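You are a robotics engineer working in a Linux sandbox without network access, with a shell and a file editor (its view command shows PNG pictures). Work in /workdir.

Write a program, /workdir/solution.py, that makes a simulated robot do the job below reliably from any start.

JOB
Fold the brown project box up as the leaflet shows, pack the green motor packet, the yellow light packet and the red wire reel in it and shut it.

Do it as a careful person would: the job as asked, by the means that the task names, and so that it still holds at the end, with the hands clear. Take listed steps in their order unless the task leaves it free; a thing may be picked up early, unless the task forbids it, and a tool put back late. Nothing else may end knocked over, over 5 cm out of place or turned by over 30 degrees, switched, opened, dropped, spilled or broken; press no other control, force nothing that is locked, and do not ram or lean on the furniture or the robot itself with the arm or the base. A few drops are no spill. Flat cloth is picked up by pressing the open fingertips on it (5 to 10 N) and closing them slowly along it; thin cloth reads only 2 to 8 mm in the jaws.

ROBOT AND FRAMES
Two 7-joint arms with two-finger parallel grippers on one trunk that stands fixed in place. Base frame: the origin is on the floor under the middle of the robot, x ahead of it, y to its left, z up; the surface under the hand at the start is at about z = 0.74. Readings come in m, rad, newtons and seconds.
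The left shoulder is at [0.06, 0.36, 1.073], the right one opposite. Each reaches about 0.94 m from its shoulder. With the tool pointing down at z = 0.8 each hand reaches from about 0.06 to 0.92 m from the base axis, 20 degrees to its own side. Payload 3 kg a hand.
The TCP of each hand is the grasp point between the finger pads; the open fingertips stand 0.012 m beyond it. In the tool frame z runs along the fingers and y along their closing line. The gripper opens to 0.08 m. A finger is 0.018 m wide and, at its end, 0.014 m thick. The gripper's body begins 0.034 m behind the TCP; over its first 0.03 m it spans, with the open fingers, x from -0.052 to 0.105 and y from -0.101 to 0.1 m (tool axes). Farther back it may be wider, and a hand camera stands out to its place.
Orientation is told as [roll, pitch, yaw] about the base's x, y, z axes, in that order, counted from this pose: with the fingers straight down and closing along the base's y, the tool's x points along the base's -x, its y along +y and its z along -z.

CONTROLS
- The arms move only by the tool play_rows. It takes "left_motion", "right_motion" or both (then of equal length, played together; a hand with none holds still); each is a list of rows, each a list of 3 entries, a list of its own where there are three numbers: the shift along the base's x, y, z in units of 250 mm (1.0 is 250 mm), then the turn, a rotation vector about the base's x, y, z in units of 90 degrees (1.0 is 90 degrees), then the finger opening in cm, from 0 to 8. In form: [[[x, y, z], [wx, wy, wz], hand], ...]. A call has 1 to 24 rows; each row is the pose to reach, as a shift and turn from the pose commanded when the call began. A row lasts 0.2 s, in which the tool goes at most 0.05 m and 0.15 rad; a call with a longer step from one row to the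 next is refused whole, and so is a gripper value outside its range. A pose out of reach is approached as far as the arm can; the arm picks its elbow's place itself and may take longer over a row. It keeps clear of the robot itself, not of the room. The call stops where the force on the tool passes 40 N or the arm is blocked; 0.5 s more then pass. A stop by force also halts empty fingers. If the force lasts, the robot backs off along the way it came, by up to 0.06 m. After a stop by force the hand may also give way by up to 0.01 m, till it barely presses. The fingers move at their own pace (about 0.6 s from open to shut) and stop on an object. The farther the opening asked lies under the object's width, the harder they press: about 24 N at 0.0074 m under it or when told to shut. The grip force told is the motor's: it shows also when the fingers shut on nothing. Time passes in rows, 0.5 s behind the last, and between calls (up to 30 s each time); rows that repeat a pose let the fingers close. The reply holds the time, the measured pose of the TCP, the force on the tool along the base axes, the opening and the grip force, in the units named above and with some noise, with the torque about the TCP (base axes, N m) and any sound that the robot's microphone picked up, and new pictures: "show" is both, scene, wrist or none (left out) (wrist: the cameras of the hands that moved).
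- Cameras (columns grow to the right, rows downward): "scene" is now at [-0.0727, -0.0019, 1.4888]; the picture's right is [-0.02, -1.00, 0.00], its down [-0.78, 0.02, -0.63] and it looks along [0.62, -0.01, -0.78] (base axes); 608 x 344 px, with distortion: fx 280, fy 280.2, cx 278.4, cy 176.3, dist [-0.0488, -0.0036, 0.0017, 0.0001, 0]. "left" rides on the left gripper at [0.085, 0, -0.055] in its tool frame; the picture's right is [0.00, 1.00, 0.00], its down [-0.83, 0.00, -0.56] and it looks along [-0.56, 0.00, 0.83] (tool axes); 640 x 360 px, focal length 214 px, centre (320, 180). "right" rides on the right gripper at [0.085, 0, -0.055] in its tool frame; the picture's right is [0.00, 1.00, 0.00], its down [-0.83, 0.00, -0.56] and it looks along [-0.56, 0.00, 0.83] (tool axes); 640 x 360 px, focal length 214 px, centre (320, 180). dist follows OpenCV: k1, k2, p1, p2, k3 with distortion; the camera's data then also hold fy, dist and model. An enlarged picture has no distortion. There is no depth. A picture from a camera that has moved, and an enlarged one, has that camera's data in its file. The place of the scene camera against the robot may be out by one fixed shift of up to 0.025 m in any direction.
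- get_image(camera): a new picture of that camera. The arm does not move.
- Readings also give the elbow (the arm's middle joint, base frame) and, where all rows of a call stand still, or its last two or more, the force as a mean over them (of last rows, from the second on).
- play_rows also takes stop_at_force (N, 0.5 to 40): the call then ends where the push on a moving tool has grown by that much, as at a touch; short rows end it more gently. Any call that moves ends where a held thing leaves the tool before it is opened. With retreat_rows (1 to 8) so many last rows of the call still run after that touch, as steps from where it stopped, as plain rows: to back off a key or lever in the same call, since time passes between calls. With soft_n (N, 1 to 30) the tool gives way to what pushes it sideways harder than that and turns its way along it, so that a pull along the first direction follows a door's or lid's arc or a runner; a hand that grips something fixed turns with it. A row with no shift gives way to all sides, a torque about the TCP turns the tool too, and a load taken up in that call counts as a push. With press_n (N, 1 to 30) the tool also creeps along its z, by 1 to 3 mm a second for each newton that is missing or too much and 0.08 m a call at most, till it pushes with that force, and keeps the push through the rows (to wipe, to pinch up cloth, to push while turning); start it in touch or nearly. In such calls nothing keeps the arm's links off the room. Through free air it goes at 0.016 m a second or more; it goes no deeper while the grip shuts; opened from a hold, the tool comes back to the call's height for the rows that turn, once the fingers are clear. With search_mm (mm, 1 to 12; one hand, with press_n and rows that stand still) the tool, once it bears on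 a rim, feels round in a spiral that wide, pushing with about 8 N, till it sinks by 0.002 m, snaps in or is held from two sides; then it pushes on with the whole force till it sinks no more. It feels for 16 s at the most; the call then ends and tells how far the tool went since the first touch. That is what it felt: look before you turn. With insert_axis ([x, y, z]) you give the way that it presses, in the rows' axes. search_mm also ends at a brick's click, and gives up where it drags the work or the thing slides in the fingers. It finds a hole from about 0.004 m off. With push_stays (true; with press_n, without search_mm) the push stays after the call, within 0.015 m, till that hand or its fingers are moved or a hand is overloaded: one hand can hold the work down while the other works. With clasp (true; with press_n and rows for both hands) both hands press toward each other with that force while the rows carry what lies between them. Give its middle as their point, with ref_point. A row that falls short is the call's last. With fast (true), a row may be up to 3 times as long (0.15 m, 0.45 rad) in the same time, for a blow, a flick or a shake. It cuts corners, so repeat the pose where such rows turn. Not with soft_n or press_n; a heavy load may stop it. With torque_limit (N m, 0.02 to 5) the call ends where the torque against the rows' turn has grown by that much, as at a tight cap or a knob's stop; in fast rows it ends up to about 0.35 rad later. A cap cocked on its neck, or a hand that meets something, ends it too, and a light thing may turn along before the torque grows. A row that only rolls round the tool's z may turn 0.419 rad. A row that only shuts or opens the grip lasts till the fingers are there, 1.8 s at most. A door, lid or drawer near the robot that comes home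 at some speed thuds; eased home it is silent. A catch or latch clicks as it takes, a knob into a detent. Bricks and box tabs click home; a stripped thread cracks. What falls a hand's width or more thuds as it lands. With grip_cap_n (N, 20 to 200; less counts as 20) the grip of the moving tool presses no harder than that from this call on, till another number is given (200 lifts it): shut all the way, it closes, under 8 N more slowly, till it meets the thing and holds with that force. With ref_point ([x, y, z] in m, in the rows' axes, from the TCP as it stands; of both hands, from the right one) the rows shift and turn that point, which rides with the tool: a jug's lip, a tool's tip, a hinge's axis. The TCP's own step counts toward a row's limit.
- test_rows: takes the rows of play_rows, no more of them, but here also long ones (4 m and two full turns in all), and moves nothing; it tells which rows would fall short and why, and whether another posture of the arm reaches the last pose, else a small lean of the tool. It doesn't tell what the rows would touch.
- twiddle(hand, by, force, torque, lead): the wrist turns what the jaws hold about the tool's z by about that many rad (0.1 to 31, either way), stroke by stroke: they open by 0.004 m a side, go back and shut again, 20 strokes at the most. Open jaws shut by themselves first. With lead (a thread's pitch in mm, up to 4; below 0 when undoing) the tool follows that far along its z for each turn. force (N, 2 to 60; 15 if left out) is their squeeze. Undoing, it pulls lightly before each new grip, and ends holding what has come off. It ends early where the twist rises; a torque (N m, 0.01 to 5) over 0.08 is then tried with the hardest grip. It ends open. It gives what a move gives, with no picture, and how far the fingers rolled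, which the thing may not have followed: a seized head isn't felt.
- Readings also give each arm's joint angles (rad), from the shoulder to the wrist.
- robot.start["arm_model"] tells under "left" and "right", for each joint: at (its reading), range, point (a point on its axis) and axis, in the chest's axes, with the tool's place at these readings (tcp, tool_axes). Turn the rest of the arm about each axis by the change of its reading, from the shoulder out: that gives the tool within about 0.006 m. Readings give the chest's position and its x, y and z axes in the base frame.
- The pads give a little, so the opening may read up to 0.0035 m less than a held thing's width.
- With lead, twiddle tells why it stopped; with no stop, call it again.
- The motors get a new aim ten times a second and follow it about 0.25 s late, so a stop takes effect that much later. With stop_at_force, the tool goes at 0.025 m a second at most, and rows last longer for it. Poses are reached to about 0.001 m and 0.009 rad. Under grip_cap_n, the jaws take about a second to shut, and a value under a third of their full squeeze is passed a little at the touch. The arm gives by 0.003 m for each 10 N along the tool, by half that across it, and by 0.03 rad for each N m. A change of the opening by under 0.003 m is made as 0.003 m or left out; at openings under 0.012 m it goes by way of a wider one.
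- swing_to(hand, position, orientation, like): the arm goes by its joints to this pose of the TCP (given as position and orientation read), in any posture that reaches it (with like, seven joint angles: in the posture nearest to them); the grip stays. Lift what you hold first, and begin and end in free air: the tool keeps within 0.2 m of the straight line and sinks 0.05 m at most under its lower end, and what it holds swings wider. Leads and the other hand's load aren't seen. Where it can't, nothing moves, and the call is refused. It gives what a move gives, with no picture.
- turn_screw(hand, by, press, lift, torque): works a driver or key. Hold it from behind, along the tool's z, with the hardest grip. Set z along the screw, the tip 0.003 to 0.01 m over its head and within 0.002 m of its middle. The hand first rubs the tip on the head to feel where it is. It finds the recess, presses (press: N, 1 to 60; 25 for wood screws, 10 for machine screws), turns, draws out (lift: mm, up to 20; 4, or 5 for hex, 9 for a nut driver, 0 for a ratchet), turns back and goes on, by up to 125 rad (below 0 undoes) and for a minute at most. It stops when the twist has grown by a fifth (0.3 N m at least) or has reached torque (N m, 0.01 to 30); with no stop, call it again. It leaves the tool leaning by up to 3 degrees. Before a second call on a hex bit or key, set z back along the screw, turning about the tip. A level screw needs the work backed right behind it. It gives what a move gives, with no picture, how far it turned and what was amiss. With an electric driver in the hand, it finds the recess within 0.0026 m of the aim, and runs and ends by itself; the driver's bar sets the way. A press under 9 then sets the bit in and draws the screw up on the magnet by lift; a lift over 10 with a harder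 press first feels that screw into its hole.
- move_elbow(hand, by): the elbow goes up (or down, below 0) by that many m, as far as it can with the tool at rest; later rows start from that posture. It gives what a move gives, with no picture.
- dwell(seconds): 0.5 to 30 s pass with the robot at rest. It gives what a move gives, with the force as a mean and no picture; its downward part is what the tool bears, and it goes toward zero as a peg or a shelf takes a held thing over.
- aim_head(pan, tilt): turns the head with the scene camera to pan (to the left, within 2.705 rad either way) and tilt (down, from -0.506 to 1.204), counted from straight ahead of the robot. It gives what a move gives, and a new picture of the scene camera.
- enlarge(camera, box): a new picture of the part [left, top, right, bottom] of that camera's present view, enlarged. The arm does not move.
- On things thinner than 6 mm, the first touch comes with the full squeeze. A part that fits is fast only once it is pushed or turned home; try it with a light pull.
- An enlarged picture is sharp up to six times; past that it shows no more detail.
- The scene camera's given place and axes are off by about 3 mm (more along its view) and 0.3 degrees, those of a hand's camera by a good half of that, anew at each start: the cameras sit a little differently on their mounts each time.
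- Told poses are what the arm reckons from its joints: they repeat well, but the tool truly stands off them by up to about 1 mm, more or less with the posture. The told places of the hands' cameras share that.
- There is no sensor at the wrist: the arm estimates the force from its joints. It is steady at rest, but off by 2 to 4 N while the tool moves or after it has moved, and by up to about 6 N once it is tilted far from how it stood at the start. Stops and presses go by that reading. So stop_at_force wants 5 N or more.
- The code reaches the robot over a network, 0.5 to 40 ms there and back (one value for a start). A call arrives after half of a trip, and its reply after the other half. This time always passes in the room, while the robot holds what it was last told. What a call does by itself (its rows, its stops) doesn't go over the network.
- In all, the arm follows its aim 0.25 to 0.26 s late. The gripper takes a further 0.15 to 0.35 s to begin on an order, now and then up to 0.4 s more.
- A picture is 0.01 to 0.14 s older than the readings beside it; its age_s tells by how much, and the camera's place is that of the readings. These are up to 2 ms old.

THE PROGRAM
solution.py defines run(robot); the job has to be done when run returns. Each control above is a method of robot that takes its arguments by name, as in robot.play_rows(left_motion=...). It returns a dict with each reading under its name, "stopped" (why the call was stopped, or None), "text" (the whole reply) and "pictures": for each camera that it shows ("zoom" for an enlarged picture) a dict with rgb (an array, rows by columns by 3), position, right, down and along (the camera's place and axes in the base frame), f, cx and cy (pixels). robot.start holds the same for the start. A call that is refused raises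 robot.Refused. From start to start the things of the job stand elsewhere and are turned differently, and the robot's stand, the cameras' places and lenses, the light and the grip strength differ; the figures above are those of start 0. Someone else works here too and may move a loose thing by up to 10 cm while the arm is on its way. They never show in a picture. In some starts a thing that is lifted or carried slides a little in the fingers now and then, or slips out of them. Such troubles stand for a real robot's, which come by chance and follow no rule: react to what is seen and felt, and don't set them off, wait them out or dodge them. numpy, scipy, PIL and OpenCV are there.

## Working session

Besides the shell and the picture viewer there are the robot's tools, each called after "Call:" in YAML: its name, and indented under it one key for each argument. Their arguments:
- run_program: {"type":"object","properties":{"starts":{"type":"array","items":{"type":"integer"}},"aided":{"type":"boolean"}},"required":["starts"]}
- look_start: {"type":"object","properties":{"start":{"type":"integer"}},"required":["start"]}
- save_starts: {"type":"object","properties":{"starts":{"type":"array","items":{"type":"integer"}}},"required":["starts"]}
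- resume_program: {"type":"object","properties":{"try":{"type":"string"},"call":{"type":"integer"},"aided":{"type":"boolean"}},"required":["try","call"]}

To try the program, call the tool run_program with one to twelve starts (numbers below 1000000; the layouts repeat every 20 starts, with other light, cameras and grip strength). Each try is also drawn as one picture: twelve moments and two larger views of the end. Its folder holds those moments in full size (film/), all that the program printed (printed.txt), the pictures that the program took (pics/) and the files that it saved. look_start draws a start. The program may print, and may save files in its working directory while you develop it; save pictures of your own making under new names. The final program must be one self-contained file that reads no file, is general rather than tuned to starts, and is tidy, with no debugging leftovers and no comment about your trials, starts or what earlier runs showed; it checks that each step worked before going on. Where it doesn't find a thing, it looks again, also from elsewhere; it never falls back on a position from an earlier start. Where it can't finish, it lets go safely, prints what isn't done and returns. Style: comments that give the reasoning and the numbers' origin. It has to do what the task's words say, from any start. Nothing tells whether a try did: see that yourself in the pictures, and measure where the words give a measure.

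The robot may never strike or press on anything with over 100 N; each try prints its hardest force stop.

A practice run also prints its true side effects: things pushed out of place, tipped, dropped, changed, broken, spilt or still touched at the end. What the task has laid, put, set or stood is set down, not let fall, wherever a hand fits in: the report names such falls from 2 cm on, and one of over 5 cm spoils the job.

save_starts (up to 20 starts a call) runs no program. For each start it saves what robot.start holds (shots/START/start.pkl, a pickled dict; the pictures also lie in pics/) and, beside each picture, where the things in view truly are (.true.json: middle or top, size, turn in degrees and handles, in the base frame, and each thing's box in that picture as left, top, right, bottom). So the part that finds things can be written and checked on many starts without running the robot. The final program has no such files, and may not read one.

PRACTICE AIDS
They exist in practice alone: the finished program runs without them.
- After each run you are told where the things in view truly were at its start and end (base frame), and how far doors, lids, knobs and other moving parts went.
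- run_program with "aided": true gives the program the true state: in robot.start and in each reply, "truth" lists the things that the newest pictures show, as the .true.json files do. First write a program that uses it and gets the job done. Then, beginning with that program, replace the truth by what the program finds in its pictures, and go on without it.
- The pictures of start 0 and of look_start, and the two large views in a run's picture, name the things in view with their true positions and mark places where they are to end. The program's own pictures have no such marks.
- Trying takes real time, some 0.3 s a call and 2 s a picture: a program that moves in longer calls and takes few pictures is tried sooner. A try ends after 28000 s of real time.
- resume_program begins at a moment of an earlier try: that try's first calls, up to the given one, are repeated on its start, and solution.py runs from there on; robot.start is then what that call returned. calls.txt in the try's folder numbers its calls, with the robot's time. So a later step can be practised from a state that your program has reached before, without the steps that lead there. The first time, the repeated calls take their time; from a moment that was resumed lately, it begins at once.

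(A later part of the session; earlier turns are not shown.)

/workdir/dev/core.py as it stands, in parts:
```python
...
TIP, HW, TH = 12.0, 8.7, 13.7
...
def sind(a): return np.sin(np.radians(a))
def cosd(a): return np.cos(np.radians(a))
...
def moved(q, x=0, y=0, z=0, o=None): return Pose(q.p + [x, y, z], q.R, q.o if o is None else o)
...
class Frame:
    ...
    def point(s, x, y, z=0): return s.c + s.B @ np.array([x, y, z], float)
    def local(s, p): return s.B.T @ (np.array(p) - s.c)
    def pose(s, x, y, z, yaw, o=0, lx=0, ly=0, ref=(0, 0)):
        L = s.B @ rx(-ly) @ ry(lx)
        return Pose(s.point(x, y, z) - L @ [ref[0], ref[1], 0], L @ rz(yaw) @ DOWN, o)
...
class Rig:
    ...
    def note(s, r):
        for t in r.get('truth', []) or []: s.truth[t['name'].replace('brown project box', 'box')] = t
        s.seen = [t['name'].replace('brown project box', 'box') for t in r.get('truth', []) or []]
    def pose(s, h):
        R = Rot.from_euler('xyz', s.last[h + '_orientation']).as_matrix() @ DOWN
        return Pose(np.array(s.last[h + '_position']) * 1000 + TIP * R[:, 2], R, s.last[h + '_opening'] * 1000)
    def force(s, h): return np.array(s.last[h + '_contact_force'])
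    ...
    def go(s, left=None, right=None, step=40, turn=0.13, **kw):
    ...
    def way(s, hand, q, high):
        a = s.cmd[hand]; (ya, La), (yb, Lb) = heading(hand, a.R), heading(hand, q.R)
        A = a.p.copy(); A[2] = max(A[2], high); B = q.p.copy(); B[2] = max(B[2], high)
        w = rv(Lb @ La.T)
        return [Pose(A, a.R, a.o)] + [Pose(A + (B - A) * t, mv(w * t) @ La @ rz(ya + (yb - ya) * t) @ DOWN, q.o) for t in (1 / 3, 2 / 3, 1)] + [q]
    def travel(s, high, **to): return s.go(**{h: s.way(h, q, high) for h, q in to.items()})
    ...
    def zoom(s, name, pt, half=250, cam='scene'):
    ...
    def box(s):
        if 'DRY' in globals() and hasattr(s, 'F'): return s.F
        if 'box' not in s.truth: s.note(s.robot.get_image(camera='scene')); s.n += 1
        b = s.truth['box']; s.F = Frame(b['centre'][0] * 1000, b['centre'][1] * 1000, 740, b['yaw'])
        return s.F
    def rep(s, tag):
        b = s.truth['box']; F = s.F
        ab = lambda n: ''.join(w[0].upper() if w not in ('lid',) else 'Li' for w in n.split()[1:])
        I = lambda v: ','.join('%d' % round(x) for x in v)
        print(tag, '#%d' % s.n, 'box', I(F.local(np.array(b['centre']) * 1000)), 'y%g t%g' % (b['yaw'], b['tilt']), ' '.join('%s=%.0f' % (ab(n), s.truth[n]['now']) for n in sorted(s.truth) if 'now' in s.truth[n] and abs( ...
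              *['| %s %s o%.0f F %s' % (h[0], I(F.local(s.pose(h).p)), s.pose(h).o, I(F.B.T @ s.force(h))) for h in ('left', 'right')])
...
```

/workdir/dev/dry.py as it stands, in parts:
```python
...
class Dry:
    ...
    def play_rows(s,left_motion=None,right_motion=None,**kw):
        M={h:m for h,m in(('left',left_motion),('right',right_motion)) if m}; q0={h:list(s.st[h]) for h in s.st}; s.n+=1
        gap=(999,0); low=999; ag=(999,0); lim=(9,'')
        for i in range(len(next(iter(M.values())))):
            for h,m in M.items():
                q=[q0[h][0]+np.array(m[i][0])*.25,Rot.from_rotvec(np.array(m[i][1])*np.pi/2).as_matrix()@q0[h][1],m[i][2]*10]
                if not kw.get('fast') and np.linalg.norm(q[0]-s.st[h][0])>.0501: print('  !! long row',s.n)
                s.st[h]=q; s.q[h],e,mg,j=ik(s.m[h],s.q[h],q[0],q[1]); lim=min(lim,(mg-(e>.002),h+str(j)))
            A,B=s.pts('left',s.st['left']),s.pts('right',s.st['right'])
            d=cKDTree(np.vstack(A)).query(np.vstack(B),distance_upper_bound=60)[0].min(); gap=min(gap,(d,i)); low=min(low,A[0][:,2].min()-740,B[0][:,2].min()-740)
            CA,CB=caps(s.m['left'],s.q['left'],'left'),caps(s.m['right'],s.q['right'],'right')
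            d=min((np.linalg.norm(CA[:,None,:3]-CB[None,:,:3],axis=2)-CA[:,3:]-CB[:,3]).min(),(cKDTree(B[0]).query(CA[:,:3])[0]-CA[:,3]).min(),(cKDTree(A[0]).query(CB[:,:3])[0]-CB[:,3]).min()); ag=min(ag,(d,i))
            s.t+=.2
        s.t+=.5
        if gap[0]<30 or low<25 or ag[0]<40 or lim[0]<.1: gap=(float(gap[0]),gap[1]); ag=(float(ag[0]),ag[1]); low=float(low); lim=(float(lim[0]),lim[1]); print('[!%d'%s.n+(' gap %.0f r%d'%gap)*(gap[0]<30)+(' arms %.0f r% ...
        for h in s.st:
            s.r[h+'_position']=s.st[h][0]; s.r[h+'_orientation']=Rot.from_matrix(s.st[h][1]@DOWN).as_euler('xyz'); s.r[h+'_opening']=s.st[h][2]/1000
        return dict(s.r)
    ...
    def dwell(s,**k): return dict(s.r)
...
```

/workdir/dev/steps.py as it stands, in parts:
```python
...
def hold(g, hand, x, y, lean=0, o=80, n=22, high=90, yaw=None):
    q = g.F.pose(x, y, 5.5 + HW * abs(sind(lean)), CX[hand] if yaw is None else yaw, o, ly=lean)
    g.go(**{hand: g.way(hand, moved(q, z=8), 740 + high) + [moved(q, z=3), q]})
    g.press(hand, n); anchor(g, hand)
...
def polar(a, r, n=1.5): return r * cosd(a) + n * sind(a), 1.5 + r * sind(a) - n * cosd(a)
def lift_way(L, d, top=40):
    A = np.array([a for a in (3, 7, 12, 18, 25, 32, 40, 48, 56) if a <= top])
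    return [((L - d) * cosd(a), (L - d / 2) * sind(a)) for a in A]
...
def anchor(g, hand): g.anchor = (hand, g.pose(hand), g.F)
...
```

Call:
resume_program:
  try: "028_start0"
  call: 30
  aided: true

```text
start 0: the program ran to its end; ended at 136 s after 37 calls; force stops 0; side effects: none; picture: runs/031_start0/film.png
truly, at the start (base frame, m): brown project box middle [0.541, 0.001, 0.741], turned -74.0 degrees; green motor packet middle [0.624, 0.235, 0.75], turned -130.0 degrees; brown project box inside top [0.542, 0.002, 0.743], turned -74.0 degrees; yellow light packet middle [0.434, 0.17, 0.749], turned 28.0 degrees; red wire reel middle [0.583, -0.242, 0.75], turned 102.0 degrees; brown project box right back ear middle [0.646, -0.083, 0.741], turned to 0.0 degrees (shut 90.0, open 0.0); brown project box right side middle [0.571, -0.105, 0.741], turned to 0.0 degrees (shut 90.0, open 0.0); deck spacer middle [0.586, 0.52, 0.766], turned 90.0 degrees; brass thumb nut middle [0.526, 0.52, 0.754], turned 90.0 degrees; brown project box right lid wing middle [0.716, -0.052, 0.741], turned to 0.0 degrees (shut 90.0, open 0.0); brown project box left back ear middle [0.585, 0.129, 0.741], turned to 0.0 degrees (shut 90.0, open 0.0); brown project box right front ear middle [0.494, -0.127, 0.741], turned to -0.0 degrees (shut 90.0, open 0.0); rover battery middle [0.466, 0.527, 0.755], turned -90.0 degrees; brown project box left lid wing middle [0.661, 0.14, 0.741], turned to 0.0 degrees (shut 90.0, open 0.0); brown project box left side middle [0.51, 0.108, 0.741], turned to 0.0 degrees (shut 90.0, open 0.0); deck spacer middle [0.586, 0.57, 0.766], turned 90.0 degrees
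truly, at the end (base frame, m): brown project box middle [0.534, -0.028, 0.742], turned 3.0 degrees; green motor packet middle [0.644, 0.264, 0.75], turned -180.0 degrees; brown project box inside top [0.534, -0.027, 0.743], turned 3.0 degrees; yellow light packet middle [0.433, 0.274, 0.749], turned 0.0 degrees; red wire reel middle [0.584, -0.258, 0.75], turned 102.0 degrees; brown project box front wall middle [0.538, -0.107, 0.742], turned to 0.1 degrees (shut 90.0, open 0.0); brown project box left front ear middle [0.463, -0.086, 0.773], turned to 87.8 degrees (shut 90.0, open 0.0); brown project box right front ear middle [0.612, -0.077, 0.773], turned to 91.5 degrees (shut 90.0, open 0.0); brown project box lid flap middle [0.523, 0.191, 0.742], turned to 0.0 degrees (shut 90.0, open 0.0); brown project box wall top middle [0.539, -0.131, 0.742], turned to 9.4 degrees (shut 90.0, open 0.0); brown project box lid middle [0.527, 0.123, 0.742], turned to 0.3 degrees (shut 90.0, open 0.0); brown project box inner wall middle [0.541, -0.156, 0.746], turned to -1.1 degrees (shut 90.0, open 0.0); brown project box left side middle [0.436, -0.033, 0.761], turned to 63.6 degrees (shut 90.0, open 0.0); brown project box right side middle [0.633, -0.024, 0.761], turned to 62.9 degrees (shut 90.0, open 0.0); brown project box right lid wing middle [0.627, 0.13, 0.742], turned to 0.3 degrees (shut 90.0, open 0.0); brown project box left lid wing middle [0.427, 0.12, 0.742], turned to 0.4 degrees (shut 90.0, open 0.0)
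truly, parts that move: brown project box right back ear turns from 90 (shut) to 0 (open) degrees: 0 at the start, -1.2 to 0 on the way, -1.2 at the end; brown project box right side turns from 90 (shut) to 0 (open) degrees: 0 at the start, 0 to 87.4 on the way, 62.9 at the end; brown project box right lid wing turns from 90 (shut) to 0 (open) degrees: 0 at the start, 0 to 0.3 on the way, 0.3 at the end; brown project box left back ear turns from 90 (shut) to 0 (open) degrees: 0 at the start, -2 to 0.4 on the way, -1.1 at the end; brown project box right front ear turns from 90 (shut) to 0 (open) degrees: -0 at the start, -1.2 to 171.7 on the way, 91.5 at the end; brown project box left lid wing turns from 90 (shut) to 0 (open) degrees: 0 at the start, 0 to 0.4 on the way, 0.4 at the end; brown project box left side turns from 90 (shut) to 0 (open) degrees: 0 at the start, 0 to 137.6 on the way, 63.6 at the end; brown project box lid turns from 90 (shut) to 0 (open) degrees: 0.1 at the start, -0.1 to 0.3 on the way, 0.3 at the end
5,70 o44 F 1,2,0
e130 #5 box 0,0,2 y3 t0 RFE=133 RS=68 | l -1,111,6 o79 F 5,2,21 | r 36,-36,7 o20 F -1,0,1
inner #6 box -1,0,2 y3 t0 RFE=138 RS=64 | l -1,110,6 o79 F 5,2,21 | r 88,-26,24 o56 F -2,1,2
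pinch #7 box -1,0,2 y3 t0 RFE=172 RS=87 | l -1,110,6 o79 F 5,3,21 | r 87,-25,24 o9 F -1,1,3
free #8 box -1,0,2 y3 t0 RFE=94 RS=63 | l -1,110,6 o79 F 5,3,21 | r 88,-25,70 o44 F 0,0,0
held #14 box 0,0,1 y3 t0 LFE=88 LS=64 RFE=92 RS=63 | l -3,29,6 o80 F -6,5,22 | r 1,-159,71 o0 F -1,0,1
edge #15 box 1,1,1 y3 t0 LFE=88 LS=64 RFE=92 RS=63 | l -3,30,6 o80 F -4,7,21 | r 1,-159,0 o0 F -1,-13,2
lifted #16 box 0,0,1 y3 t0 LFE=88 LS=64 RFE=92 RS=63 WT=9 | l -3,30,6 o80 F -4,8,21 | r 0,-109,65 o0 F 1,0,2
rest #17 box 0,0,1 y3 t0 LFE=88 LS=64 RFE=92 RS=63 WT=9 | l -3,29,6 o80 F -2,4,20 | r 0,-159,12 o0 F 0,1,1
again #18 box 0,0,1 y3 t0 LFE=88 LS=64 RFE=92 RS=63 WT=9 | l -3,29,6 o80 F -2,5,22 | r 0,-144,13 o0 F 0,0,0
up #19 box 1,0,1 y3 t0 LFE=88 LS=64 RFE=92 RS=63 WT=9 | l -3,29,6 o80 F -2,5,23 | r 0,-67,63 o0 F 0,-1,2
over100 #20 box 1,0,1 y3 t0 LFE=88 LS=64 RFE=92 RS=63 WT=9 | l -3,29,6 o80 F -2,4,22 | r 0,-55,57 o0 F 2,0,1
over110 #21 box 1,0,1 y3 t0 LFE=88 LS=64 RFE=92 RS=63 WT=9 | l -3,29,6 o80 F -2,6,23 | r 0,-43,53 o0 F 0,-1,0
off #22 box 1,0,1 y3 t0 LFE=88 LS=64 RFE=92 RS=63 WT=9 | l -3,29,6 o80 F -2,4,21 | r 0,-144,60 o0 F 2,0,0
held #26 box 0,0,1 y3 t0 LFE=88 RFE=92 WT=9 | l -1,79,7 o80 F -5,3,23 | r 0,-144,60 o0 F 0,2,2
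up #27 box 0,0,1 y3 t0 LFE=88 RFE=92 WT=9 | l -1,79,7 o80 F -5,3,23 | r 0,-86,70 o34 F 3,0,1
roll45 #28 box 0,0,1 y3 t0 LFE=88 RFE=92 WT=9 | l -1,79,7 o80 F -5,4,24 | r 0,-61,64 o34 F 2,0,1
roll100 #29 box 0,0,1 y3 t0 LFE=88 LS=64 RFE=92 RS=63 WT=9 | l -1,79,7 o80 F -5,3,23 | r 0,-40,36 o34 F 1,1,1
unheld #31 box 0,1,2 y3 t0 LFE=88 LS=64 RFE=92 RS=63 WT=9 | l 5,200,89 o80 F -1,1,-2 | r 0,-40,36 o34 F 0,2,1
down #32 box 0,1,2 y3 t0 LFE=88 LS=64 RFE=92 RS=63 WT=9 | l 5,200,88 o80 F -1,1,-1 | r 0,-41,19 o34 F -2,1,2
pinch #33 box 0,1,2 y3 t0 LFE=88 LS=64 RFE=92 RS=63 WT=9 | l 5,200,88 o80 F -1,1,-1 | r 1,-46,19 o22 F 1,1,1
pinch #34 box 0,1,2 y3 t0 LFE=88 LS=64 RFE=92 RS=63 WT=9 | l 5,200,88 o80 F -1,1,-1 | r 0,-50,19 o14 F 0,1,1
pinch #35 box 0,1,2 y3 t0 LFE=88 LS=64 RFE=92 RS=63 WT=9 | l 5,200,88 o80 F -1,1,-1 | r 0,-52,20 o4 F 0,0,0
free #36 box 0,1,2 y3 t0 LFE=88 LS=64 RFE=92 RS=63 WT=9 | l 6,200,88 o80 F -1,0,-1 | r 0,-53,80 o40 F -2,1,0
end #37 box 0,1,2 y3 t0 LFE=88 LS=64 RFE=92 RS=63 WT=9 | l 6,200,88 o80 F -1,0,-1 | r 0,-53,80 o40 F -2,1,0
```

```bash
cd /workdir; sed -n 29,50p runs/031_start0/calls.txt; cd dev; python3 - <<'E'
s=open('core.py').read()
s=s.replace("    def rep(s, tag):","""    def trace(s, hand, poses, names, tags=None):
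        if 'DRY' in globals(): return s.go(**{hand: poses})
        for i, q in enumerate(poses):
            s.go(**{hand: q}); I = lambda v: ','.join('%d' % round(x) for x in v)
            b = s.truth['box']
            print(' ', tags[i] if tags else i, I(s.F.local(s.pose(hand).p)), '|', ' '.join('%.0f' % s.truth['box ' + n]['now'] if 'box ' + n in s.seen else '-' for n in names), '| F', I(s.F.B.T @ s.force(hand)), 't%g' % b['tilt'] if b['tilt'] else '')
    def rep(s, tag):""")
open('core.py','w').write(s)
E
cat > t3.py <<'E'
FR = ['front wall', 'wall top', 'inner wall']
def main(g):
    P = lambda u, z, roll=0: g.F.pose(0, -56.6 - u, z, 0, 0, ly=-roll, ref=(0, TH))
    L = 88.4
    g.go(right=g.way('right', P(L + 8, 6), 740 + 70) + [P(L + 7, 2.5), P(L + 5, 0.7), P(L + 2, 0)])
    g.trace('right', [P(L, 0), P(L - 2, 0), P(L - 4, 0), P(L - 5, 0)], FR)
    A = (2, 4, 7, 11, 15, 20, 26, 32, 39, 46, 53, 60)
    g.trace('right', [P((L - 5 + min(a, 15) / 8) * cosd(a), (L - 4) * sind(a), max(0, a - 15) / 2) for a in A], FR, A)
    g.zoom('a1', g.F.point(0, -60, 30), 150)
E
./mk t3 n
```

```text
29 70.0 s play_rows
30 71.4 s play_rows
31 75.7 s play_rows
32 77.8 s play_rows
33 79.9 s play_rows
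34 81.4 s play_rows
35 85.8 s play_rows
36 87.9 s play_rows
37 89.9 s play_rows
38 91.4 s play_rows
39 95.3 s play_rows
40 97.2 s play_rows
41 98.9 s play_rows
42 100.7 s play_rows
43 100.7 s get_image
44 100.7 s enlarge
45 103.9 s play_rows
46 106.9 s play_rows
47 108.2 s play_rows
48 109.1 s play_rows
49 111.0 s play_rows
50 112.1 s play_rows
```

Call:
resume_program:
  try: "031_start0"
  call: 44
  aided: true

```text
start 0: the program ran to its end; ended at 115 s after 19 calls; force stops 0; side effects: hk box is still touched; picture: runs/032_start0/film.png
truly, at the start (base frame, m): brown project box middle [0.541, 0.001, 0.741], turned -74.0 degrees; green motor packet middle [0.624, 0.235, 0.75], turned -130.0 degrees; brown project box inside top [0.542, 0.002, 0.743], turned -74.0 degrees; yellow light packet middle [0.434, 0.17, 0.749], turned 28.0 degrees; red wire reel middle [0.583, -0.242, 0.75], turned 102.0 degrees; brown project box right back ear middle [0.646, -0.083, 0.741], turned to 0.0 degrees (shut 90.0, open 0.0); brown project box right side middle [0.571, -0.105, 0.741], turned to 0.0 degrees (shut 90.0, open 0.0); deck spacer middle [0.586, 0.52, 0.766], turned 90.0 degrees; brass thumb nut middle [0.526, 0.52, 0.754], turned 90.0 degrees; brown project box right lid wing middle [0.716, -0.052, 0.741], turned to 0.0 degrees (shut 90.0, open 0.0); brown project box left back ear middle [0.585, 0.129, 0.741], turned to 0.0 degrees (shut 90.0, open 0.0); brown project box right front ear middle [0.494, -0.127, 0.741], turned to -0.0 degrees (shut 90.0, open 0.0); rover battery middle [0.466, 0.527, 0.755], turned -90.0 degrees; brown project box left lid wing middle [0.661, 0.14, 0.741], turned to 0.0 degrees (shut 90.0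, open 0.0); brown project box left side middle [0.51, 0.108, 0.741], turned to 0.0 degrees (shut 90.0, open 0.0); deck spacer middle [0.586, 0.57, 0.766], turned 90.0 degrees
truly, at the end (base frame, m): brown project box middle [0.534, -0.03, 0.741], turned 3.0 degrees; green motor packet middle [0.644, 0.264, 0.75], turned -180.0 degrees; brown project box inside top [0.534, -0.028, 0.743], turned 3.0 degrees; yellow light packet middle [0.433, 0.274, 0.749], turned 0.0 degrees; red wire reel middle [0.584, -0.258, 0.75], turned 102.0 degrees; brown project box back wall middle [0.53, 0.049, 0.741], turned to 0.2 degrees (shut 90.0, open 0.0); brown project box inner wall middle [0.54, -0.156, 0.752], turned to -1.3 degrees (shut 90.0, open 0.0); brown project box wall top middle [0.538, -0.132, 0.747], turned to 6.9 degrees (shut 90.0, open 0.0); brown project box front wall middle [0.537, -0.108, 0.744], turned to 6.1 degrees (shut 90.0, open 0.0); brown project box left side middle [0.435, -0.034, 0.761], turned to 63.6 degrees (shut 90.0, open 0.0); brown project box left back ear middle [0.432, 0.044, 0.76], turned to -1.1 degrees (shut 90.0, open 0.0); brown project box left front ear middle [0.462, -0.087, 0.773], turned to 87.8 degrees (shut 90.0, open 0.0); brown project box right side middle [0.633, -0.025, 0.761], turned to 63.0 degrees (shut 90.0, open 0.0); brown project box right front ear middle [0.611, -0.079, 0.773], turned to 91.5 degrees (shut 90.0, open 0.0); brown project box right back ear middle [0.629, 0.052, 0.76], turned to -1.2 degrees (shut 90.0, open 0.0); brown project box lid middle [0.527, 0.122, 0.742], turned to -0.1 degrees (shut 90.0, open 0.0)
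truly, parts that move: brown project box right back ear turns from 90 (shut) to 0 (open) degrees: 0 at the start, -1.2 to 0 on the way, -1.2 at the end; brown project box right side turns from 90 (shut) to 0 (open) degrees: 0 at the start, 0 to 87.4 on the way, 63 at the end; brown project box right lid wing turns from 90 (shut) to 0 (open) degrees: 0 at the start, 0 to 0.3 on the way, 0.3 at the end; brown project box left back ear turns from 90 (shut) to 0 (open) degrees: 0 at the start, -2 to 0.4 on the way, -1.1 at the end; brown project box right front ear turns from 90 (shut) to 0 (open) degrees: -0 at the start, -1.2 to 171.7 on the way, 91.5 at the end; brown project box left lid wing turns from 90 (shut) to 0 (open) degrees: 0 at the start, 0 to 0.4 on the way, 0.4 at the end; brown project box left side turns from 90 (shut) to 0 (open) degrees: 0 at the start, 0 to 137.6 on the way, 63.6 at the end; brown project box lid turns from 90 (shut) to 0 (open) degrees: 0.1 at the start, -0.1 to 0.1 on the way, -0.1 at the end
  0 0,-161,0 | -0 -0 -0 | F -2,-4,4 
  1 0,-160,0 | -0 -0 -0 | F -3,-8,5 
  2 0,-160,0 | -0 -0 -0 | F -3,-13,5 
  3 0,-160,0 | -0 -0 -0 | F -1,-13,5 
  2 0,-160,2 | 1 -0 -0 | F 1,-12,1 
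  4 0,-160,4 | 2 1 1 | F 2,-12,1 
  7 0,-159,9 | 4 2 2 | F 2,-8,4 
  11 0,-158,15 | 5 4 4 | F 1,-7,0 
  15 0,-157,21 | 7 6 6 | F -1,-7,1 
  20 0,-154,28 | 9 9 8 | F 1,-10,2 
  26 0,-150,35 | 12 12 11 | F 2,-8,1 
  32 0,-146,43 | 16 15 13 | F -1,-8,0 
  39 0,-138,51 | 19 21 14 | F 2,-5,2 
  46 -1,-131,57 | 23 26 14 | F -1,-5,3 
  53 -1,-121,62 | 6 7 -1 | F 2,1,0 
  60 0,-112,67 | 6 7 -1 | F 1,-2,1
```

```bash
cd /workdir; tail -4 runs/032_start0/calls.txt; cd dev; cat > t3.py <<'E'
FR = ['front wall', 'wall top', 'inner wall']
EA = FR + ['left front ear', 'left side']
def main(g):
    P = lambda u, z, roll=0: g.F.pose(0, -56.6 - u, z, 0, 0, ly=-roll, ref=(0, TH))
    L = 88.4
    g.go(right=[P(L - 10, 60, 20), P(L + 8, 40, 12), P(L + 8, 8, 12), P(L + 4, 2, 12)])
    g.trace('right', [P(L - 3, 1.5, 12), P(L - 6, 2, 12)], FR)
    A = ((5, 81), (12, 80), (20, 79), (30, 77), (42, 74), (54, 71), (66, 68), (78, 66), (90, 64), (100, 62))
    g.trace('right', [P(R * cosd(a), R * sind(a), 12 + a / 4) for a, R in A], EA, A)
    g.zoom('a1', g.F.point(0, -60, 30), 150)
    g.go(right=[P(0, 64, 34), P(45, 64, 28), P(75, 60, 20)]); g.rep('off')
    hold(g, 'left', 0, 80, lean=28, high=20); g.box(); anchor(g, 'left'); g.rep('held')
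    g.zoom('a2', g.F.point(0, -60, 30), 150)
    o = 34
    P = lambda y, z, roll=0, ref=TH: g.F.pose(0, y, z, 0, o, ly=-roll, ref=(0, o / 2 + ref))
    g.go(right=P(-135, 50, 15))
    g.trace('right', [P(-110, 52, 15), P(-90, 58, 20), P(-75, 64, 20), P(-58, 70, 20), P(-45, 70, 20), P(-32, 66, 20), P(-22, 58, 22), P(-25, 50, 22, 0), P(-25, 42, 22, 0)], EA)
    g.zoom('b1', g.F.point(0, -20, 30), 150)
    g.go(left=[moved(g.cmd['left'], z=10), moved(g.cmd['left'], y=40, z=60), moved(g.cmd['left'], y=120, z=90)]); g.rep('unheld')
    g.trace('right', [P(-25, 36, 10, 0), P(-25, 28, 0, 0), P(-25, 19, 0, 0)], EA)
    g.zoom('b2', g.F.point(0, -20, 30), 150)
    for k in (22, 14, 4):
        g.go(right=[g.F.pose(0, -58.1 + max(k, 10) / 2, 19, 0, k)] * 4); g.rep('pinch')
    g.go(right=[g.F.pose(0, -53, 19, 0, 40)] * 4 + [g.F.pose(0, -53, 80, 0, 40), g.F.pose(0, -153, 120, 0, 40)]); g.rep('free')
    g.zoom('b3', g.F.point(0, -20, 30), 150)
E
./mk t3 n
```

```text
60 113.9 s play_rows
61 114.6 s play_rows
62 114.7 s get_image
63 114.7 s enlarge
```

Call:
resume_program:
  try: "032_start0"
  call: 63
  aided: true

```text
start 0: the program ran to its end; ended at 116 s after 3 calls; force stops 1, the hardest at 40 N; side effects: hk box is still touched; picture: runs/033_start0/film.png
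truly, at the start (base frame, m): brown project box middle [0.541, 0.001, 0.741], turned -74.0 degrees; green motor packet middle [0.624, 0.235, 0.75], turned -130.0 degrees; brown project box inside top [0.542, 0.002, 0.743], turned -74.0 degrees; yellow light packet middle [0.434, 0.17, 0.749], turned 28.0 degrees; red wire reel middle [0.583, -0.242, 0.75], turned 102.0 degrees; brown project box right back ear middle [0.646, -0.083, 0.741], turned to 0.0 degrees (shut 90.0, open 0.0); brown project box right side middle [0.571, -0.105, 0.741], turned to 0.0 degrees (shut 90.0, open 0.0); deck spacer middle [0.586, 0.52, 0.766], turned 90.0 degrees; brass thumb nut middle [0.526, 0.52, 0.754], turned 90.0 degrees; brown project box right lid wing middle [0.716, -0.052, 0.741], turned to 0.0 degrees (shut 90.0, open 0.0); brown project box left back ear middle [0.585, 0.129, 0.741], turned to 0.0 degrees (shut 90.0, open 0.0); brown project box right front ear middle [0.494, -0.127, 0.741], turned to -0.0 degrees (shut 90.0, open 0.0); rover battery middle [0.466, 0.527, 0.755], turned -90.0 degrees; brown project box left lid wing middle [0.661, 0.14, 0.741], turned to 0.0 degrees (shut 90.0, open 0.0); brown project box left side middle [0.51, 0.108, 0.741], turned to 0.0 degrees (shut 90.0, open 0.0); deck spacer middle [0.586, 0.57, 0.766], turned 90.0 degrees
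truly, at the end (base frame, m): brown project box middle [0.534, -0.029, 0.741], turned 3.0 degrees; green motor packet middle [0.644, 0.264, 0.75], turned -180.0 degrees; brown project box inside top [0.534, -0.028, 0.743], turned 3.0 degrees; yellow light packet middle [0.433, 0.274, 0.749], turned 0.0 degrees; red wire reel middle [0.584, -0.258, 0.75], turned 102.0 degrees; brown project box inner wall middle [0.54, -0.156, 0.752], turned to -1.3 degrees (shut 90.0, open 0.0); brown project box back wall middle [0.53, 0.049, 0.742], turned to 0.1 degrees (shut 90.0, open 0.0); brown project box wall top middle [0.539, -0.132, 0.747], turned to 6.9 degrees (shut 90.0, open 0.0); brown project box front wall middle [0.538, -0.108, 0.744], turned to 6.1 degrees (shut 90.0, open 0.0); brown project box left side middle [0.435, -0.034, 0.761], turned to 63.6 degrees (shut 90.0, open 0.0); brown project box left back ear middle [0.432, 0.044, 0.76], turned to -1.1 degrees (shut 90.0, open 0.0); brown project box right side middle [0.633, -0.025, 0.761], turned to 63.0 degrees (shut 90.0, open 0.0); brown project box right back ear middle [0.63, 0.053, 0.76], turned to -1.2 degrees (shut 90.0, open 0.0); brown project box left front ear middle [0.462, -0.087, 0.773], turned to 87.8 degrees (shut 90.0, open 0.0); brown project box right front ear middle [0.611, -0.078, 0.773], turned to 91.5 degrees (shut 90.0, open 0.0); brown project box lid middle [0.527, 0.122, 0.742], turned to -0.1 degrees (shut 90.0, open 0.0)
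truly, parts that move: brown project box right back ear turns from 90 (shut) to 0 (open) degrees: 0 at the start, -1.2 to 0 on the way, -1.2 at the end; brown project box right side turns from 90 (shut) to 0 (open) degrees: 0 at the start, 0 to 63 on the way, 63 at the end; brown project box right lid wing turns from 90 (shut) to 0 (open) degrees: 0 at the start, 0 to 0 on the way, 0 at the end; brown project box left back ear turns from 90 (shut) to 0 (open) degrees: 0 at the start, -1.1 to 0 on the way, -1.1 at the end; brown project box right front ear turns from 90 (shut) to 0 (open) degrees: -0 at the start, -0 to 91.5 on the way, 91.5 at the end; brown project box left lid wing turns from 90 (shut) to 0 (open) degrees: 0 at the start, 0 to 0 on the way, 0 at the end; brown project box left side turns from 90 (shut) to 0 (open) degrees: 0 at the start, 0 to 63.6 on the way, 63.6 at the end; brown project box back wall turns from 90 (shut) to 0 (open) degrees: 0.3 at the start, 0.1 to 0.3 on the way, 0.1 at the end
STOP stopped in row 5 (right hand): the force on the tool passed its limit at 40 N (the readings are from after the stop); the commande
quit #3 box 0,1,1 y3 t0 FW=6 LFE=88 LS=64 RFE=92 RS=63 WT=7 | l -4,30,6 o80 F 0,3,0 | r 1,-164,4 o9 F -1,4,4
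```

```bash
cd /workdir/dev; python3 - <<'E'
s=open('dry.py').read()
s=s.replace("gap=(999,0); low=999;","tip=(999,0); gap=(999,0); low=999;")
s=s.replace("            CA,CB=caps","            tip=min(tip,(float(min(A[1][:,2].min(),B[1][:,2].min())-740),i))\n            CA,CB=caps")
s=s.replace("        if gap[0]<30 or low<25 or ag[0]<40 or lim[0]<.1:","        if tip[0]<-.3: print('[!!%d tip %.1f r%d]'%(s.n,*tip),end=' ')\n        if gap[0]<30 or low<20 or ag[0]<0 or lim[0]<.1:")
s=s.replace("(ag[0]<40)+","(ag[0]<0)+").replace("*(low<25)","*(low<20)")
open('dry.py','w').write(s)
s=open('t3.py').read()
s=s.replace("P(L + 8, 40, 12), P(L + 8, 8, 12), P(L + 4, 2, 12)]","P(L + 8, 40, 8), P(L + 8, 8), P(L + 4, 2)]").replace("[P(L - 3, 1.5, 12), P(L - 6, 2, 12)]","[P(L - 3, 1.5), P(L - 6, 2)]").replace("12 + a / 4","min(a / 1.5, 12 + a / 4)")
s=s.replace("def main(g):\n","def main(g):\n    if 'DRY' in globals(): hold(g, 'left', 0, 30, lean=20); g.travel(830, right=g.F.pose(0, -112, 67, 0))\n")
open('t3.py','w').write(s)
E
./mk t3
```

```text
[!4 gap 21 r7] off 9; held 12; unheld 17; pinch 20; pinch 21; pinch 22; free 23; 
time 35
```

Call:
resume_program:
  try: "032_start0"
  call: 63
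  aided: true

```text
start 0: the program ran to its end; ended at 154 s after 41 calls; force stops 0; side effects: none; picture: runs/034_start0/film.png
truly, at the start (base frame, m): brown project box middle [0.541, 0.001, 0.741], turned -74.0 degrees; green motor packet middle [0.624, 0.235, 0.75], turned -130.0 degrees; brown project box inside top [0.542, 0.002, 0.743], turned -74.0 degrees; yellow light packet middle [0.434, 0.17, 0.749], turned 28.0 degrees; red wire reel middle [0.583, -0.242, 0.75], turned 102.0 degrees; brown project box right back ear middle [0.646, -0.083, 0.741], turned to 0.0 degrees (shut 90.0, open 0.0); brown project box right side middle [0.571, -0.105, 0.741], turned to 0.0 degrees (shut 90.0, open 0.0); deck spacer middle [0.586, 0.52, 0.766], turned 90.0 degrees; brass thumb nut middle [0.526, 0.52, 0.754], turned 90.0 degrees; brown project box right lid wing middle [0.716, -0.052, 0.741], turned to 0.0 degrees (shut 90.0, open 0.0); brown project box left back ear middle [0.585, 0.129, 0.741], turned to 0.0 degrees (shut 90.0, open 0.0); brown project box right front ear middle [0.494, -0.127, 0.741], turned to -0.0 degrees (shut 90.0, open 0.0); rover battery middle [0.466, 0.527, 0.755], turned -90.0 degrees; brown project box left lid wing middle [0.661, 0.14, 0.741], turned to 0.0 degrees (shut 90.0, open 0.0); brown project box left side middle [0.51, 0.108, 0.741], turned to 0.0 degrees (shut 90.0, open 0.0); deck spacer middle [0.586, 0.57, 0.766], turned 90.0 degrees
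truly, at the end (base frame, m): brown project box middle [0.535, -0.052, 0.741], turned 2.0 degrees; green motor packet middle [0.644, 0.264, 0.75], turned -180.0 degrees; brown project box inside top [0.534, -0.051, 0.743], turned 2.0 degrees; yellow light packet middle [0.433, 0.274, 0.749], turned 0.0 degrees; red wire reel middle [0.584, -0.258, 0.75], turned 102.0 degrees; brown project box lid flap middle [0.526, 0.167, 0.742], turned to 0.0 degrees (shut 90.0, open 0.0); brown project box inner wall middle [0.536, -0.094, 0.804], turned to 1.6 degrees (shut 90.0, open 0.0); brown project box wall top middle [0.537, -0.111, 0.787], turned to 48.6 degrees (shut 90.0, open 0.0); brown project box lid middle [0.528, 0.099, 0.742], turned to -0.0 degrees (shut 90.0, open 0.0); brown project box front wall middle [0.537, -0.111, 0.763], turned to 84.2 degrees (shut 90.0, open 0.0); brown project box right lid wing middle [0.628, 0.105, 0.742], turned to 0.3 degrees (shut 90.0, open 0.0); brown project box left lid wing middle [0.428, 0.097, 0.742], turned to 0.4 degrees (shut 90.0, open 0.0); brown project box right front ear middle [0.643, -0.104, 0.771], turned to 84.9 degrees (shut 90.0, open 0.0); brown project box left front ear middle [0.43, -0.112, 0.771], turned to 84.6 degrees (shut 90.0, open 0.0); brown project box back wall middle [0.531, 0.026, 0.741], turned to 0.0 degrees (shut 90.0, open 0.0); brown project box right back ear middle [0.642, 0.03, 0.744], turned to -0.5 degrees (shut 90.0, open 0.0)
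truly, parts that move: brown project box right back ear turns from 90 (shut) to 0 (open) degrees: 0 at the start, -1.2 to 0 on the way, -0.5 at the end; brown project box right side turns from 90 (shut) to 0 (open) degrees: 0 at the start, 0 to 63 on the way, 16.4 at the end; brown project box right lid wing turns from 90 (shut) to 0 (open) degrees: 0 at the start, 0 to 0.3 on the way, 0.3 at the end; brown project box left back ear turns from 90 (shut) to 0 (open) degrees: 0 at the start, -1.1 to 0 on the way, -0.5 at the end; brown project box right front ear turns from 90 (shut) to 0 (open) degrees: -0 at the start, -0 to 167 on the way, 84.9 at the end; brown project box left lid wing turns from 90 (shut) to 0 (open) degrees: 0 at the start, 0 to 0.4 on the way, 0.4 at the end; brown project box left side turns from 90 (shut) to 0 (open) degrees: 0 at the start, 0 to 63.6 on the way, 16.4 at the end; brown project box back wall turns from 90 (shut) to 0 (open) degrees: 0.2 at the start, -0 to 3.6 on the way, 0 at the end
  0 1,-158,2 | 6 7 -1 | F -2,-6,4 
  1 1,-157,2 | 6 8 -1 | F -1,-9,4 
  (5, 81) 1,-154,8 | 6 12 2 88 64 | F 1,-8,1 
  (12, 80) 1,-151,16 | 10 15 5 88 64 | F 1,-8,4 
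  (20, 79) 1,-145,25 | 15 17 6 88 64 | F 4,-2,2 
  (30, 77) 0,-136,35 | 22 20 7 88 64 | F 3,-3,2 
  (42, 74) 0,-124,45 | 29 24 10 88 64 | F 2,-2,1 
  (54, 71) 0,-111,53 | 41 24 10 88 64 | F 0,-5,3 
  (66, 68) 1,-97,57 | 55 22 8 88 64 | F 1,-4,4 
  (78, 66) 0,-82,59 | 70 18 6 88 64 | F 1,-4,3 
  (90, 64) 0,-68,58 | 84 17 5 88 64 | F -1,-3,3 
  (100, 62) 0,-56,55 | 95 17 5 102 64 | F 0,-1,7 
off #16 box 0,0,1 y3 t0 FW=45 LFE=90 LS=64 RFE=92 RS=63 WT=10 | l -3,30,6 o80 F -3,5,20 | r 0,-144,55 o0 F 0,1,1
held #19 box 0,0,1 y3 t0 FW=45 LFE=90 RFE=92 WT=10 | l -1,78,7 o80 F -8,1,24 | r 1,-145,55 o0 F 0,2,1
  0 0,-140,44 | 47 10 2 89 - | F 0,0,2 
  1 0,-119,47 | 61 12 2 89 - | F -1,0,2 
  2 0,-104,53 | 70 12 2 89 - | F 0,-1,1 t1
  3 0,-87,59 | 84 12 2 89 - | F 1,-1,1 t2
  4 0,-74,59 | 95 12 2 101 - | F 0,-2,1 t3
  5 0,-61,55 | 104 19 5 129 - | F 1,-4,4 t3
  6 0,-52,47 | 111 26 8 152 61 | F -2,-5,4 t3
  7 0,-44,44 | 118 27 8 158 53 | F -1,-9,7 t4
  8 1,-44,37 | 122 28 8 161 49 | F -1,-9,8 
unheld #32 box 1,3,1 y3 t0 FW=123 IW=7 LFE=156 LS=43 RFE=156 RS=43 WT=24 | l 5,199,88 o80 F -1,2,0 | r 1,-41,37 o34 F 2,-2,6
  0 1,-39,37 | 126 34 8 156 40 | F 1,1,13 
  1 1,-38,35 | 128 58 3 155 37 | F -2,5,16 
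  2 1,-37,31 | 130 83 -1 167 34 | F -3,3,23 
pinch #37 box 3,-8,1 y3 t0 FW=132 IW=-2 LFE=163 LS=27 RFE=163 RS=27 WT=86 | l 5,199,88 o80 F -1,1,-1 | r 3,-41,29 o23 F 0,6,24
pinch #38 box 2,-18,1 y2 t0 FW=134 IW=-3 LFE=159 LS=22 RFE=159 RS=22 WT=82 | l 5,199,88 o80 F -1,1,-2 | r 3,-46,28 o15 F 0,7,20
pinch #39 box 2,-22,1 y3 t0 FW=135 IW=-4 LFE=151 LS=16 RFE=150 RS=16 WT=82 | l 5,199,88 o80 F -1,1,-2 | r 3,-48,28 o11 F -1,6,20
free #40 box 1,-23,1 y2 t0 FW=84 IW=2 LFE=85 RFE=85 WT=49 | l 5,199,88 o80 F -2,0,-1 | r 0,-152,120 o40 F -1,-1,0
```

```bash
cd /workdir/dev
cat > t3.py <<'E'
def main(g):
    s, y, lean, d = 1, 15, 15, 6
    P = lambda u, z: g.F.pose(s * (89 + u), y, z, 90, 0, ly=-lean, ref=(-s * TH, -HW))
    L = 42
    g.go(right=g.way('right', P(L + 8, 6), 740 + 62) + [P(L + 7, 2.5), P(L + 5, 0.7), P(L + 2, 0), P(L, 0), P(L - 2, 0), P(L - 4, 0), P(L - d, 0)]); g.rep('edge')
    g.go(right=[P(*w) for w in lift_way(L, d - 1) + [(L + 1, 23), (L + 5, 12)]]); g.rep('rest')
    g.go(right=[P(*w) for w in [(L + 4, 3), (L - 2, 3), (L - 6, 3)]]); g.rep('again')
    g.go(right=[P(L * cosd(a) - 4, L * sind(a) - 9) for a in (25, 37, 50, 62)] + [P(8, 31)])
    for last, t in ((135, 0), (135, 10), (135, 30), (152, 0), (152, 30)):
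        g.go(right=[P(*polar(a, 32)) for a in np.linspace(95, last, 4)])
        if t: g.last = g.robot.dwell(seconds=t); g.note(g.last)
        g.rep('over %d' % t)
        g.go(right=[P(*polar(a, 32)) for a in (120, 95)] + [P(25, 31)]); g.rep('back')
    g.last = g.robot.dwell(seconds=20); g.note(g.last); g.rep('later')
E
./mk t3 n
```

```text
(no output)
```

Call:
resume_program:
  try: "025_start0"
  call: 23
  aided: true

```text
start 0: the program ran to its end; ended at 164 s after 18 calls; force stops 0; side effects: hk box lid is still touched; picture: runs/035_start0/film.png
truly, at the start (base frame, m): brown project box middle [0.541, 0.001, 0.741], turned -74.0 degrees; green motor packet middle [0.624, 0.235, 0.75], turned -130.0 degrees; brown project box inside top [0.542, 0.002, 0.743], turned -74.0 degrees; yellow light packet middle [0.434, 0.17, 0.749], turned 28.0 degrees; red wire reel middle [0.583, -0.242, 0.75], turned 102.0 degrees; brown project box right back ear middle [0.646, -0.083, 0.741], turned to 0.0 degrees (shut 90.0, open 0.0); brown project box right side middle [0.571, -0.105, 0.741], turned to 0.0 degrees (shut 90.0, open 0.0); deck spacer middle [0.586, 0.52, 0.766], turned 90.0 degrees; brass thumb nut middle [0.526, 0.52, 0.754], turned 90.0 degrees; brown project box right lid wing middle [0.716, -0.052, 0.741], turned to 0.0 degrees (shut 90.0, open 0.0); brown project box left back ear middle [0.585, 0.129, 0.741], turned to 0.0 degrees (shut 90.0, open 0.0); brown project box right front ear middle [0.494, -0.127, 0.741], turned to -0.0 degrees (shut 90.0, open 0.0); rover battery middle [0.466, 0.527, 0.755], turned -90.0 degrees; brown project box left lid wing middle [0.661, 0.14, 0.741], turned to 0.0 degrees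 (shut 90.0, open 0.0); brown project box left side middle [0.51, 0.108, 0.741], turned to 0.0 degrees (shut 90.0, open 0.0); deck spacer middle [0.586, 0.57, 0.766], turned 90.0 degrees
truly, at the end (base frame, m): brown project box middle [0.522, -0.033, 0.742], turned 0.0 degrees; green motor packet middle [0.644, 0.264, 0.75], turned -180.0 degrees; brown project box inside top [0.522, -0.031, 0.743], turned 0.0 degrees; yellow light packet middle [0.433, 0.274, 0.749], turned 0.0 degrees; red wire reel middle [0.584, -0.258, 0.75], turned 102.0 degrees; brown project box lid middle [0.524, 0.118, 0.741], turned to 0.1 degrees (shut 90.0, open 0.0); brown project box back wall middle [0.523, 0.045, 0.741], turned to -0.1 degrees (shut 90.0, open 0.0); brown project box right side middle [0.613, -0.034, 0.763], turned to 84.3 degrees (shut 90.0, open 0.0); brown project box right back ear middle [0.614, 0.044, 0.763], turned to -0.2 degrees (shut 90.0, open 0.0); brown project box lid flap middle [0.524, 0.187, 0.741], turned to 0.0 degrees (shut 90.0, open 0.0); brown project box right lid wing middle [0.624, 0.12, 0.742], turned to 0.3 degrees (shut 90.0, open 0.0); brown project box left lid wing middle [0.424, 0.122, 0.742], turned to 0.3 degrees (shut 90.0, open 0.0); brown project box right front ear middle [0.613, -0.114, 0.763], turned to -0.3 degrees (shut 90.0, open 0.0); brown project box left back ear middle [0.413, 0.046, 0.742], turned to 0.7 degrees (shut 90.0, open 0.0); brown project box left side middle [0.412, -0.032, 0.742], turned to 0.2 degrees (shut 90.0, open 0.0); brown project box front wall middle [0.522, -0.111, 0.742], turned to 0.0 degrees (shut 90.0, open 0.0)
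truly, parts that move: brown project box right back ear turns from 90 (shut) to 0 (open) degrees: 0 at the start, -11 to 0 on the way, -0.2 at the end; brown project box right side turns from 90 (shut) to 0 (open) degrees: 0 at the start, 0 to 141.4 on the way, 84.3 at the end; brown project box right lid wing turns from 90 (shut) to 0 (open) degrees: 0 at the start, 0 to 0.3 on the way, 0.3 at the end; brown project box left back ear turns from 90 (shut) to 0 (open) degrees: 0 at the start, 0 to 0.7 on the way, 0.7 at the end; brown project box right front ear turns from 90 (shut) to 0 (open) degrees: -0 at the start, -10.7 to -0 on the way, -0.3 at the end; brown project box left lid wing turns from 90 (shut) to 0 (open) degrees: 0 at the start, 0 to 0.3 on the way, 0.3 at the end; brown project box left side turns from 90 (shut) to 0 (open) degrees: 0 at the start, 0 to 0.3 on the way, 0.2 at the end; brown project box lid turns from 90 (shut) to 0 (open) degrees: -0 at the start, -0 to 0.2 on the way, 0.1 at the end
edge #1 box -1,-1,2 y0 t0  | l 0,111,6 o80 F -7,3,21 | r 143,22,3 o0 F 11,0,2
rest #2 box -1,-1,2 y-1 t0 RS=12 | l 0,111,6 o80 F -6,2,22 | r 150,23,13 o0 F -1,0,0
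again #3 box -1,-1,2 y-1 t0 RS=14 | l 0,111,6 o80 F -6,2,22 | r 142,24,7 o0 F 6,1,0
over 0 #5 box -1,-1,1 y-1 t0 RS=129 | l 0,111,6 o80 F -6,2,22 | r 82,24,29 o0 F 1,0,5
back #6 box -1,-1,2 y-1 t0 RS=64 | l 0,111,6 o80 F -6,2,22 | r 128,24,33 o0 F 1,1,2
over 10 #7 box -1,-1,1 y0 t0 RS=130 | l 0,111,6 o80 F -5,2,22 | r 82,24,29 o0 F 2,0,2
back #8 box -1,-1,2 y0 t0 RS=77 | l 0,111,6 o80 F -6,2,23 | r 128,24,33 o0 F 0,1,2
over 30 #9 box -1,-1,1 y0 t0 RS=131 | l 0,111,6 o80 F -5,2,22 | r 82,24,28 o0 F 3,2,5
back #10 box -1,-1,2 y0 t0 RS=78 | l 0,111,6 o80 F -5,2,22 | r 128,23,33 o0 F 1,1,3
over 0 #11 box -1,-1,1 y0 t0 RBE=-2 RFE=-2 RS=138 | l 0,111,6 o80 F -5,2,22 | r 78,24,24 o0 F 6,1,8
back #12 box -1,-1,2 y0 t0 RS=79 | l 0,111,6 o80 F -5,2,21 | r 128,24,33 o0 F 1,-1,1
over 30 #13 box -1,-1,1 y0 t0 RBE=-11 RFE=-11 RS=141 | l 0,111,6 o80 F -5,2,21 | r 77,24,23 o0 F 5,0,6
back #14 box -1,-1,2 y0 t0 RS=84 | l 0,111,6 o80 F -5,2,21 | r 129,24,33 o0 F -1,1,2
later #14 box -1,-1,2 y0 t0 RS=84 | l 1,111,6 o80 F -4,2,21 | r 128,23,33 o0 F 0,2,2
```

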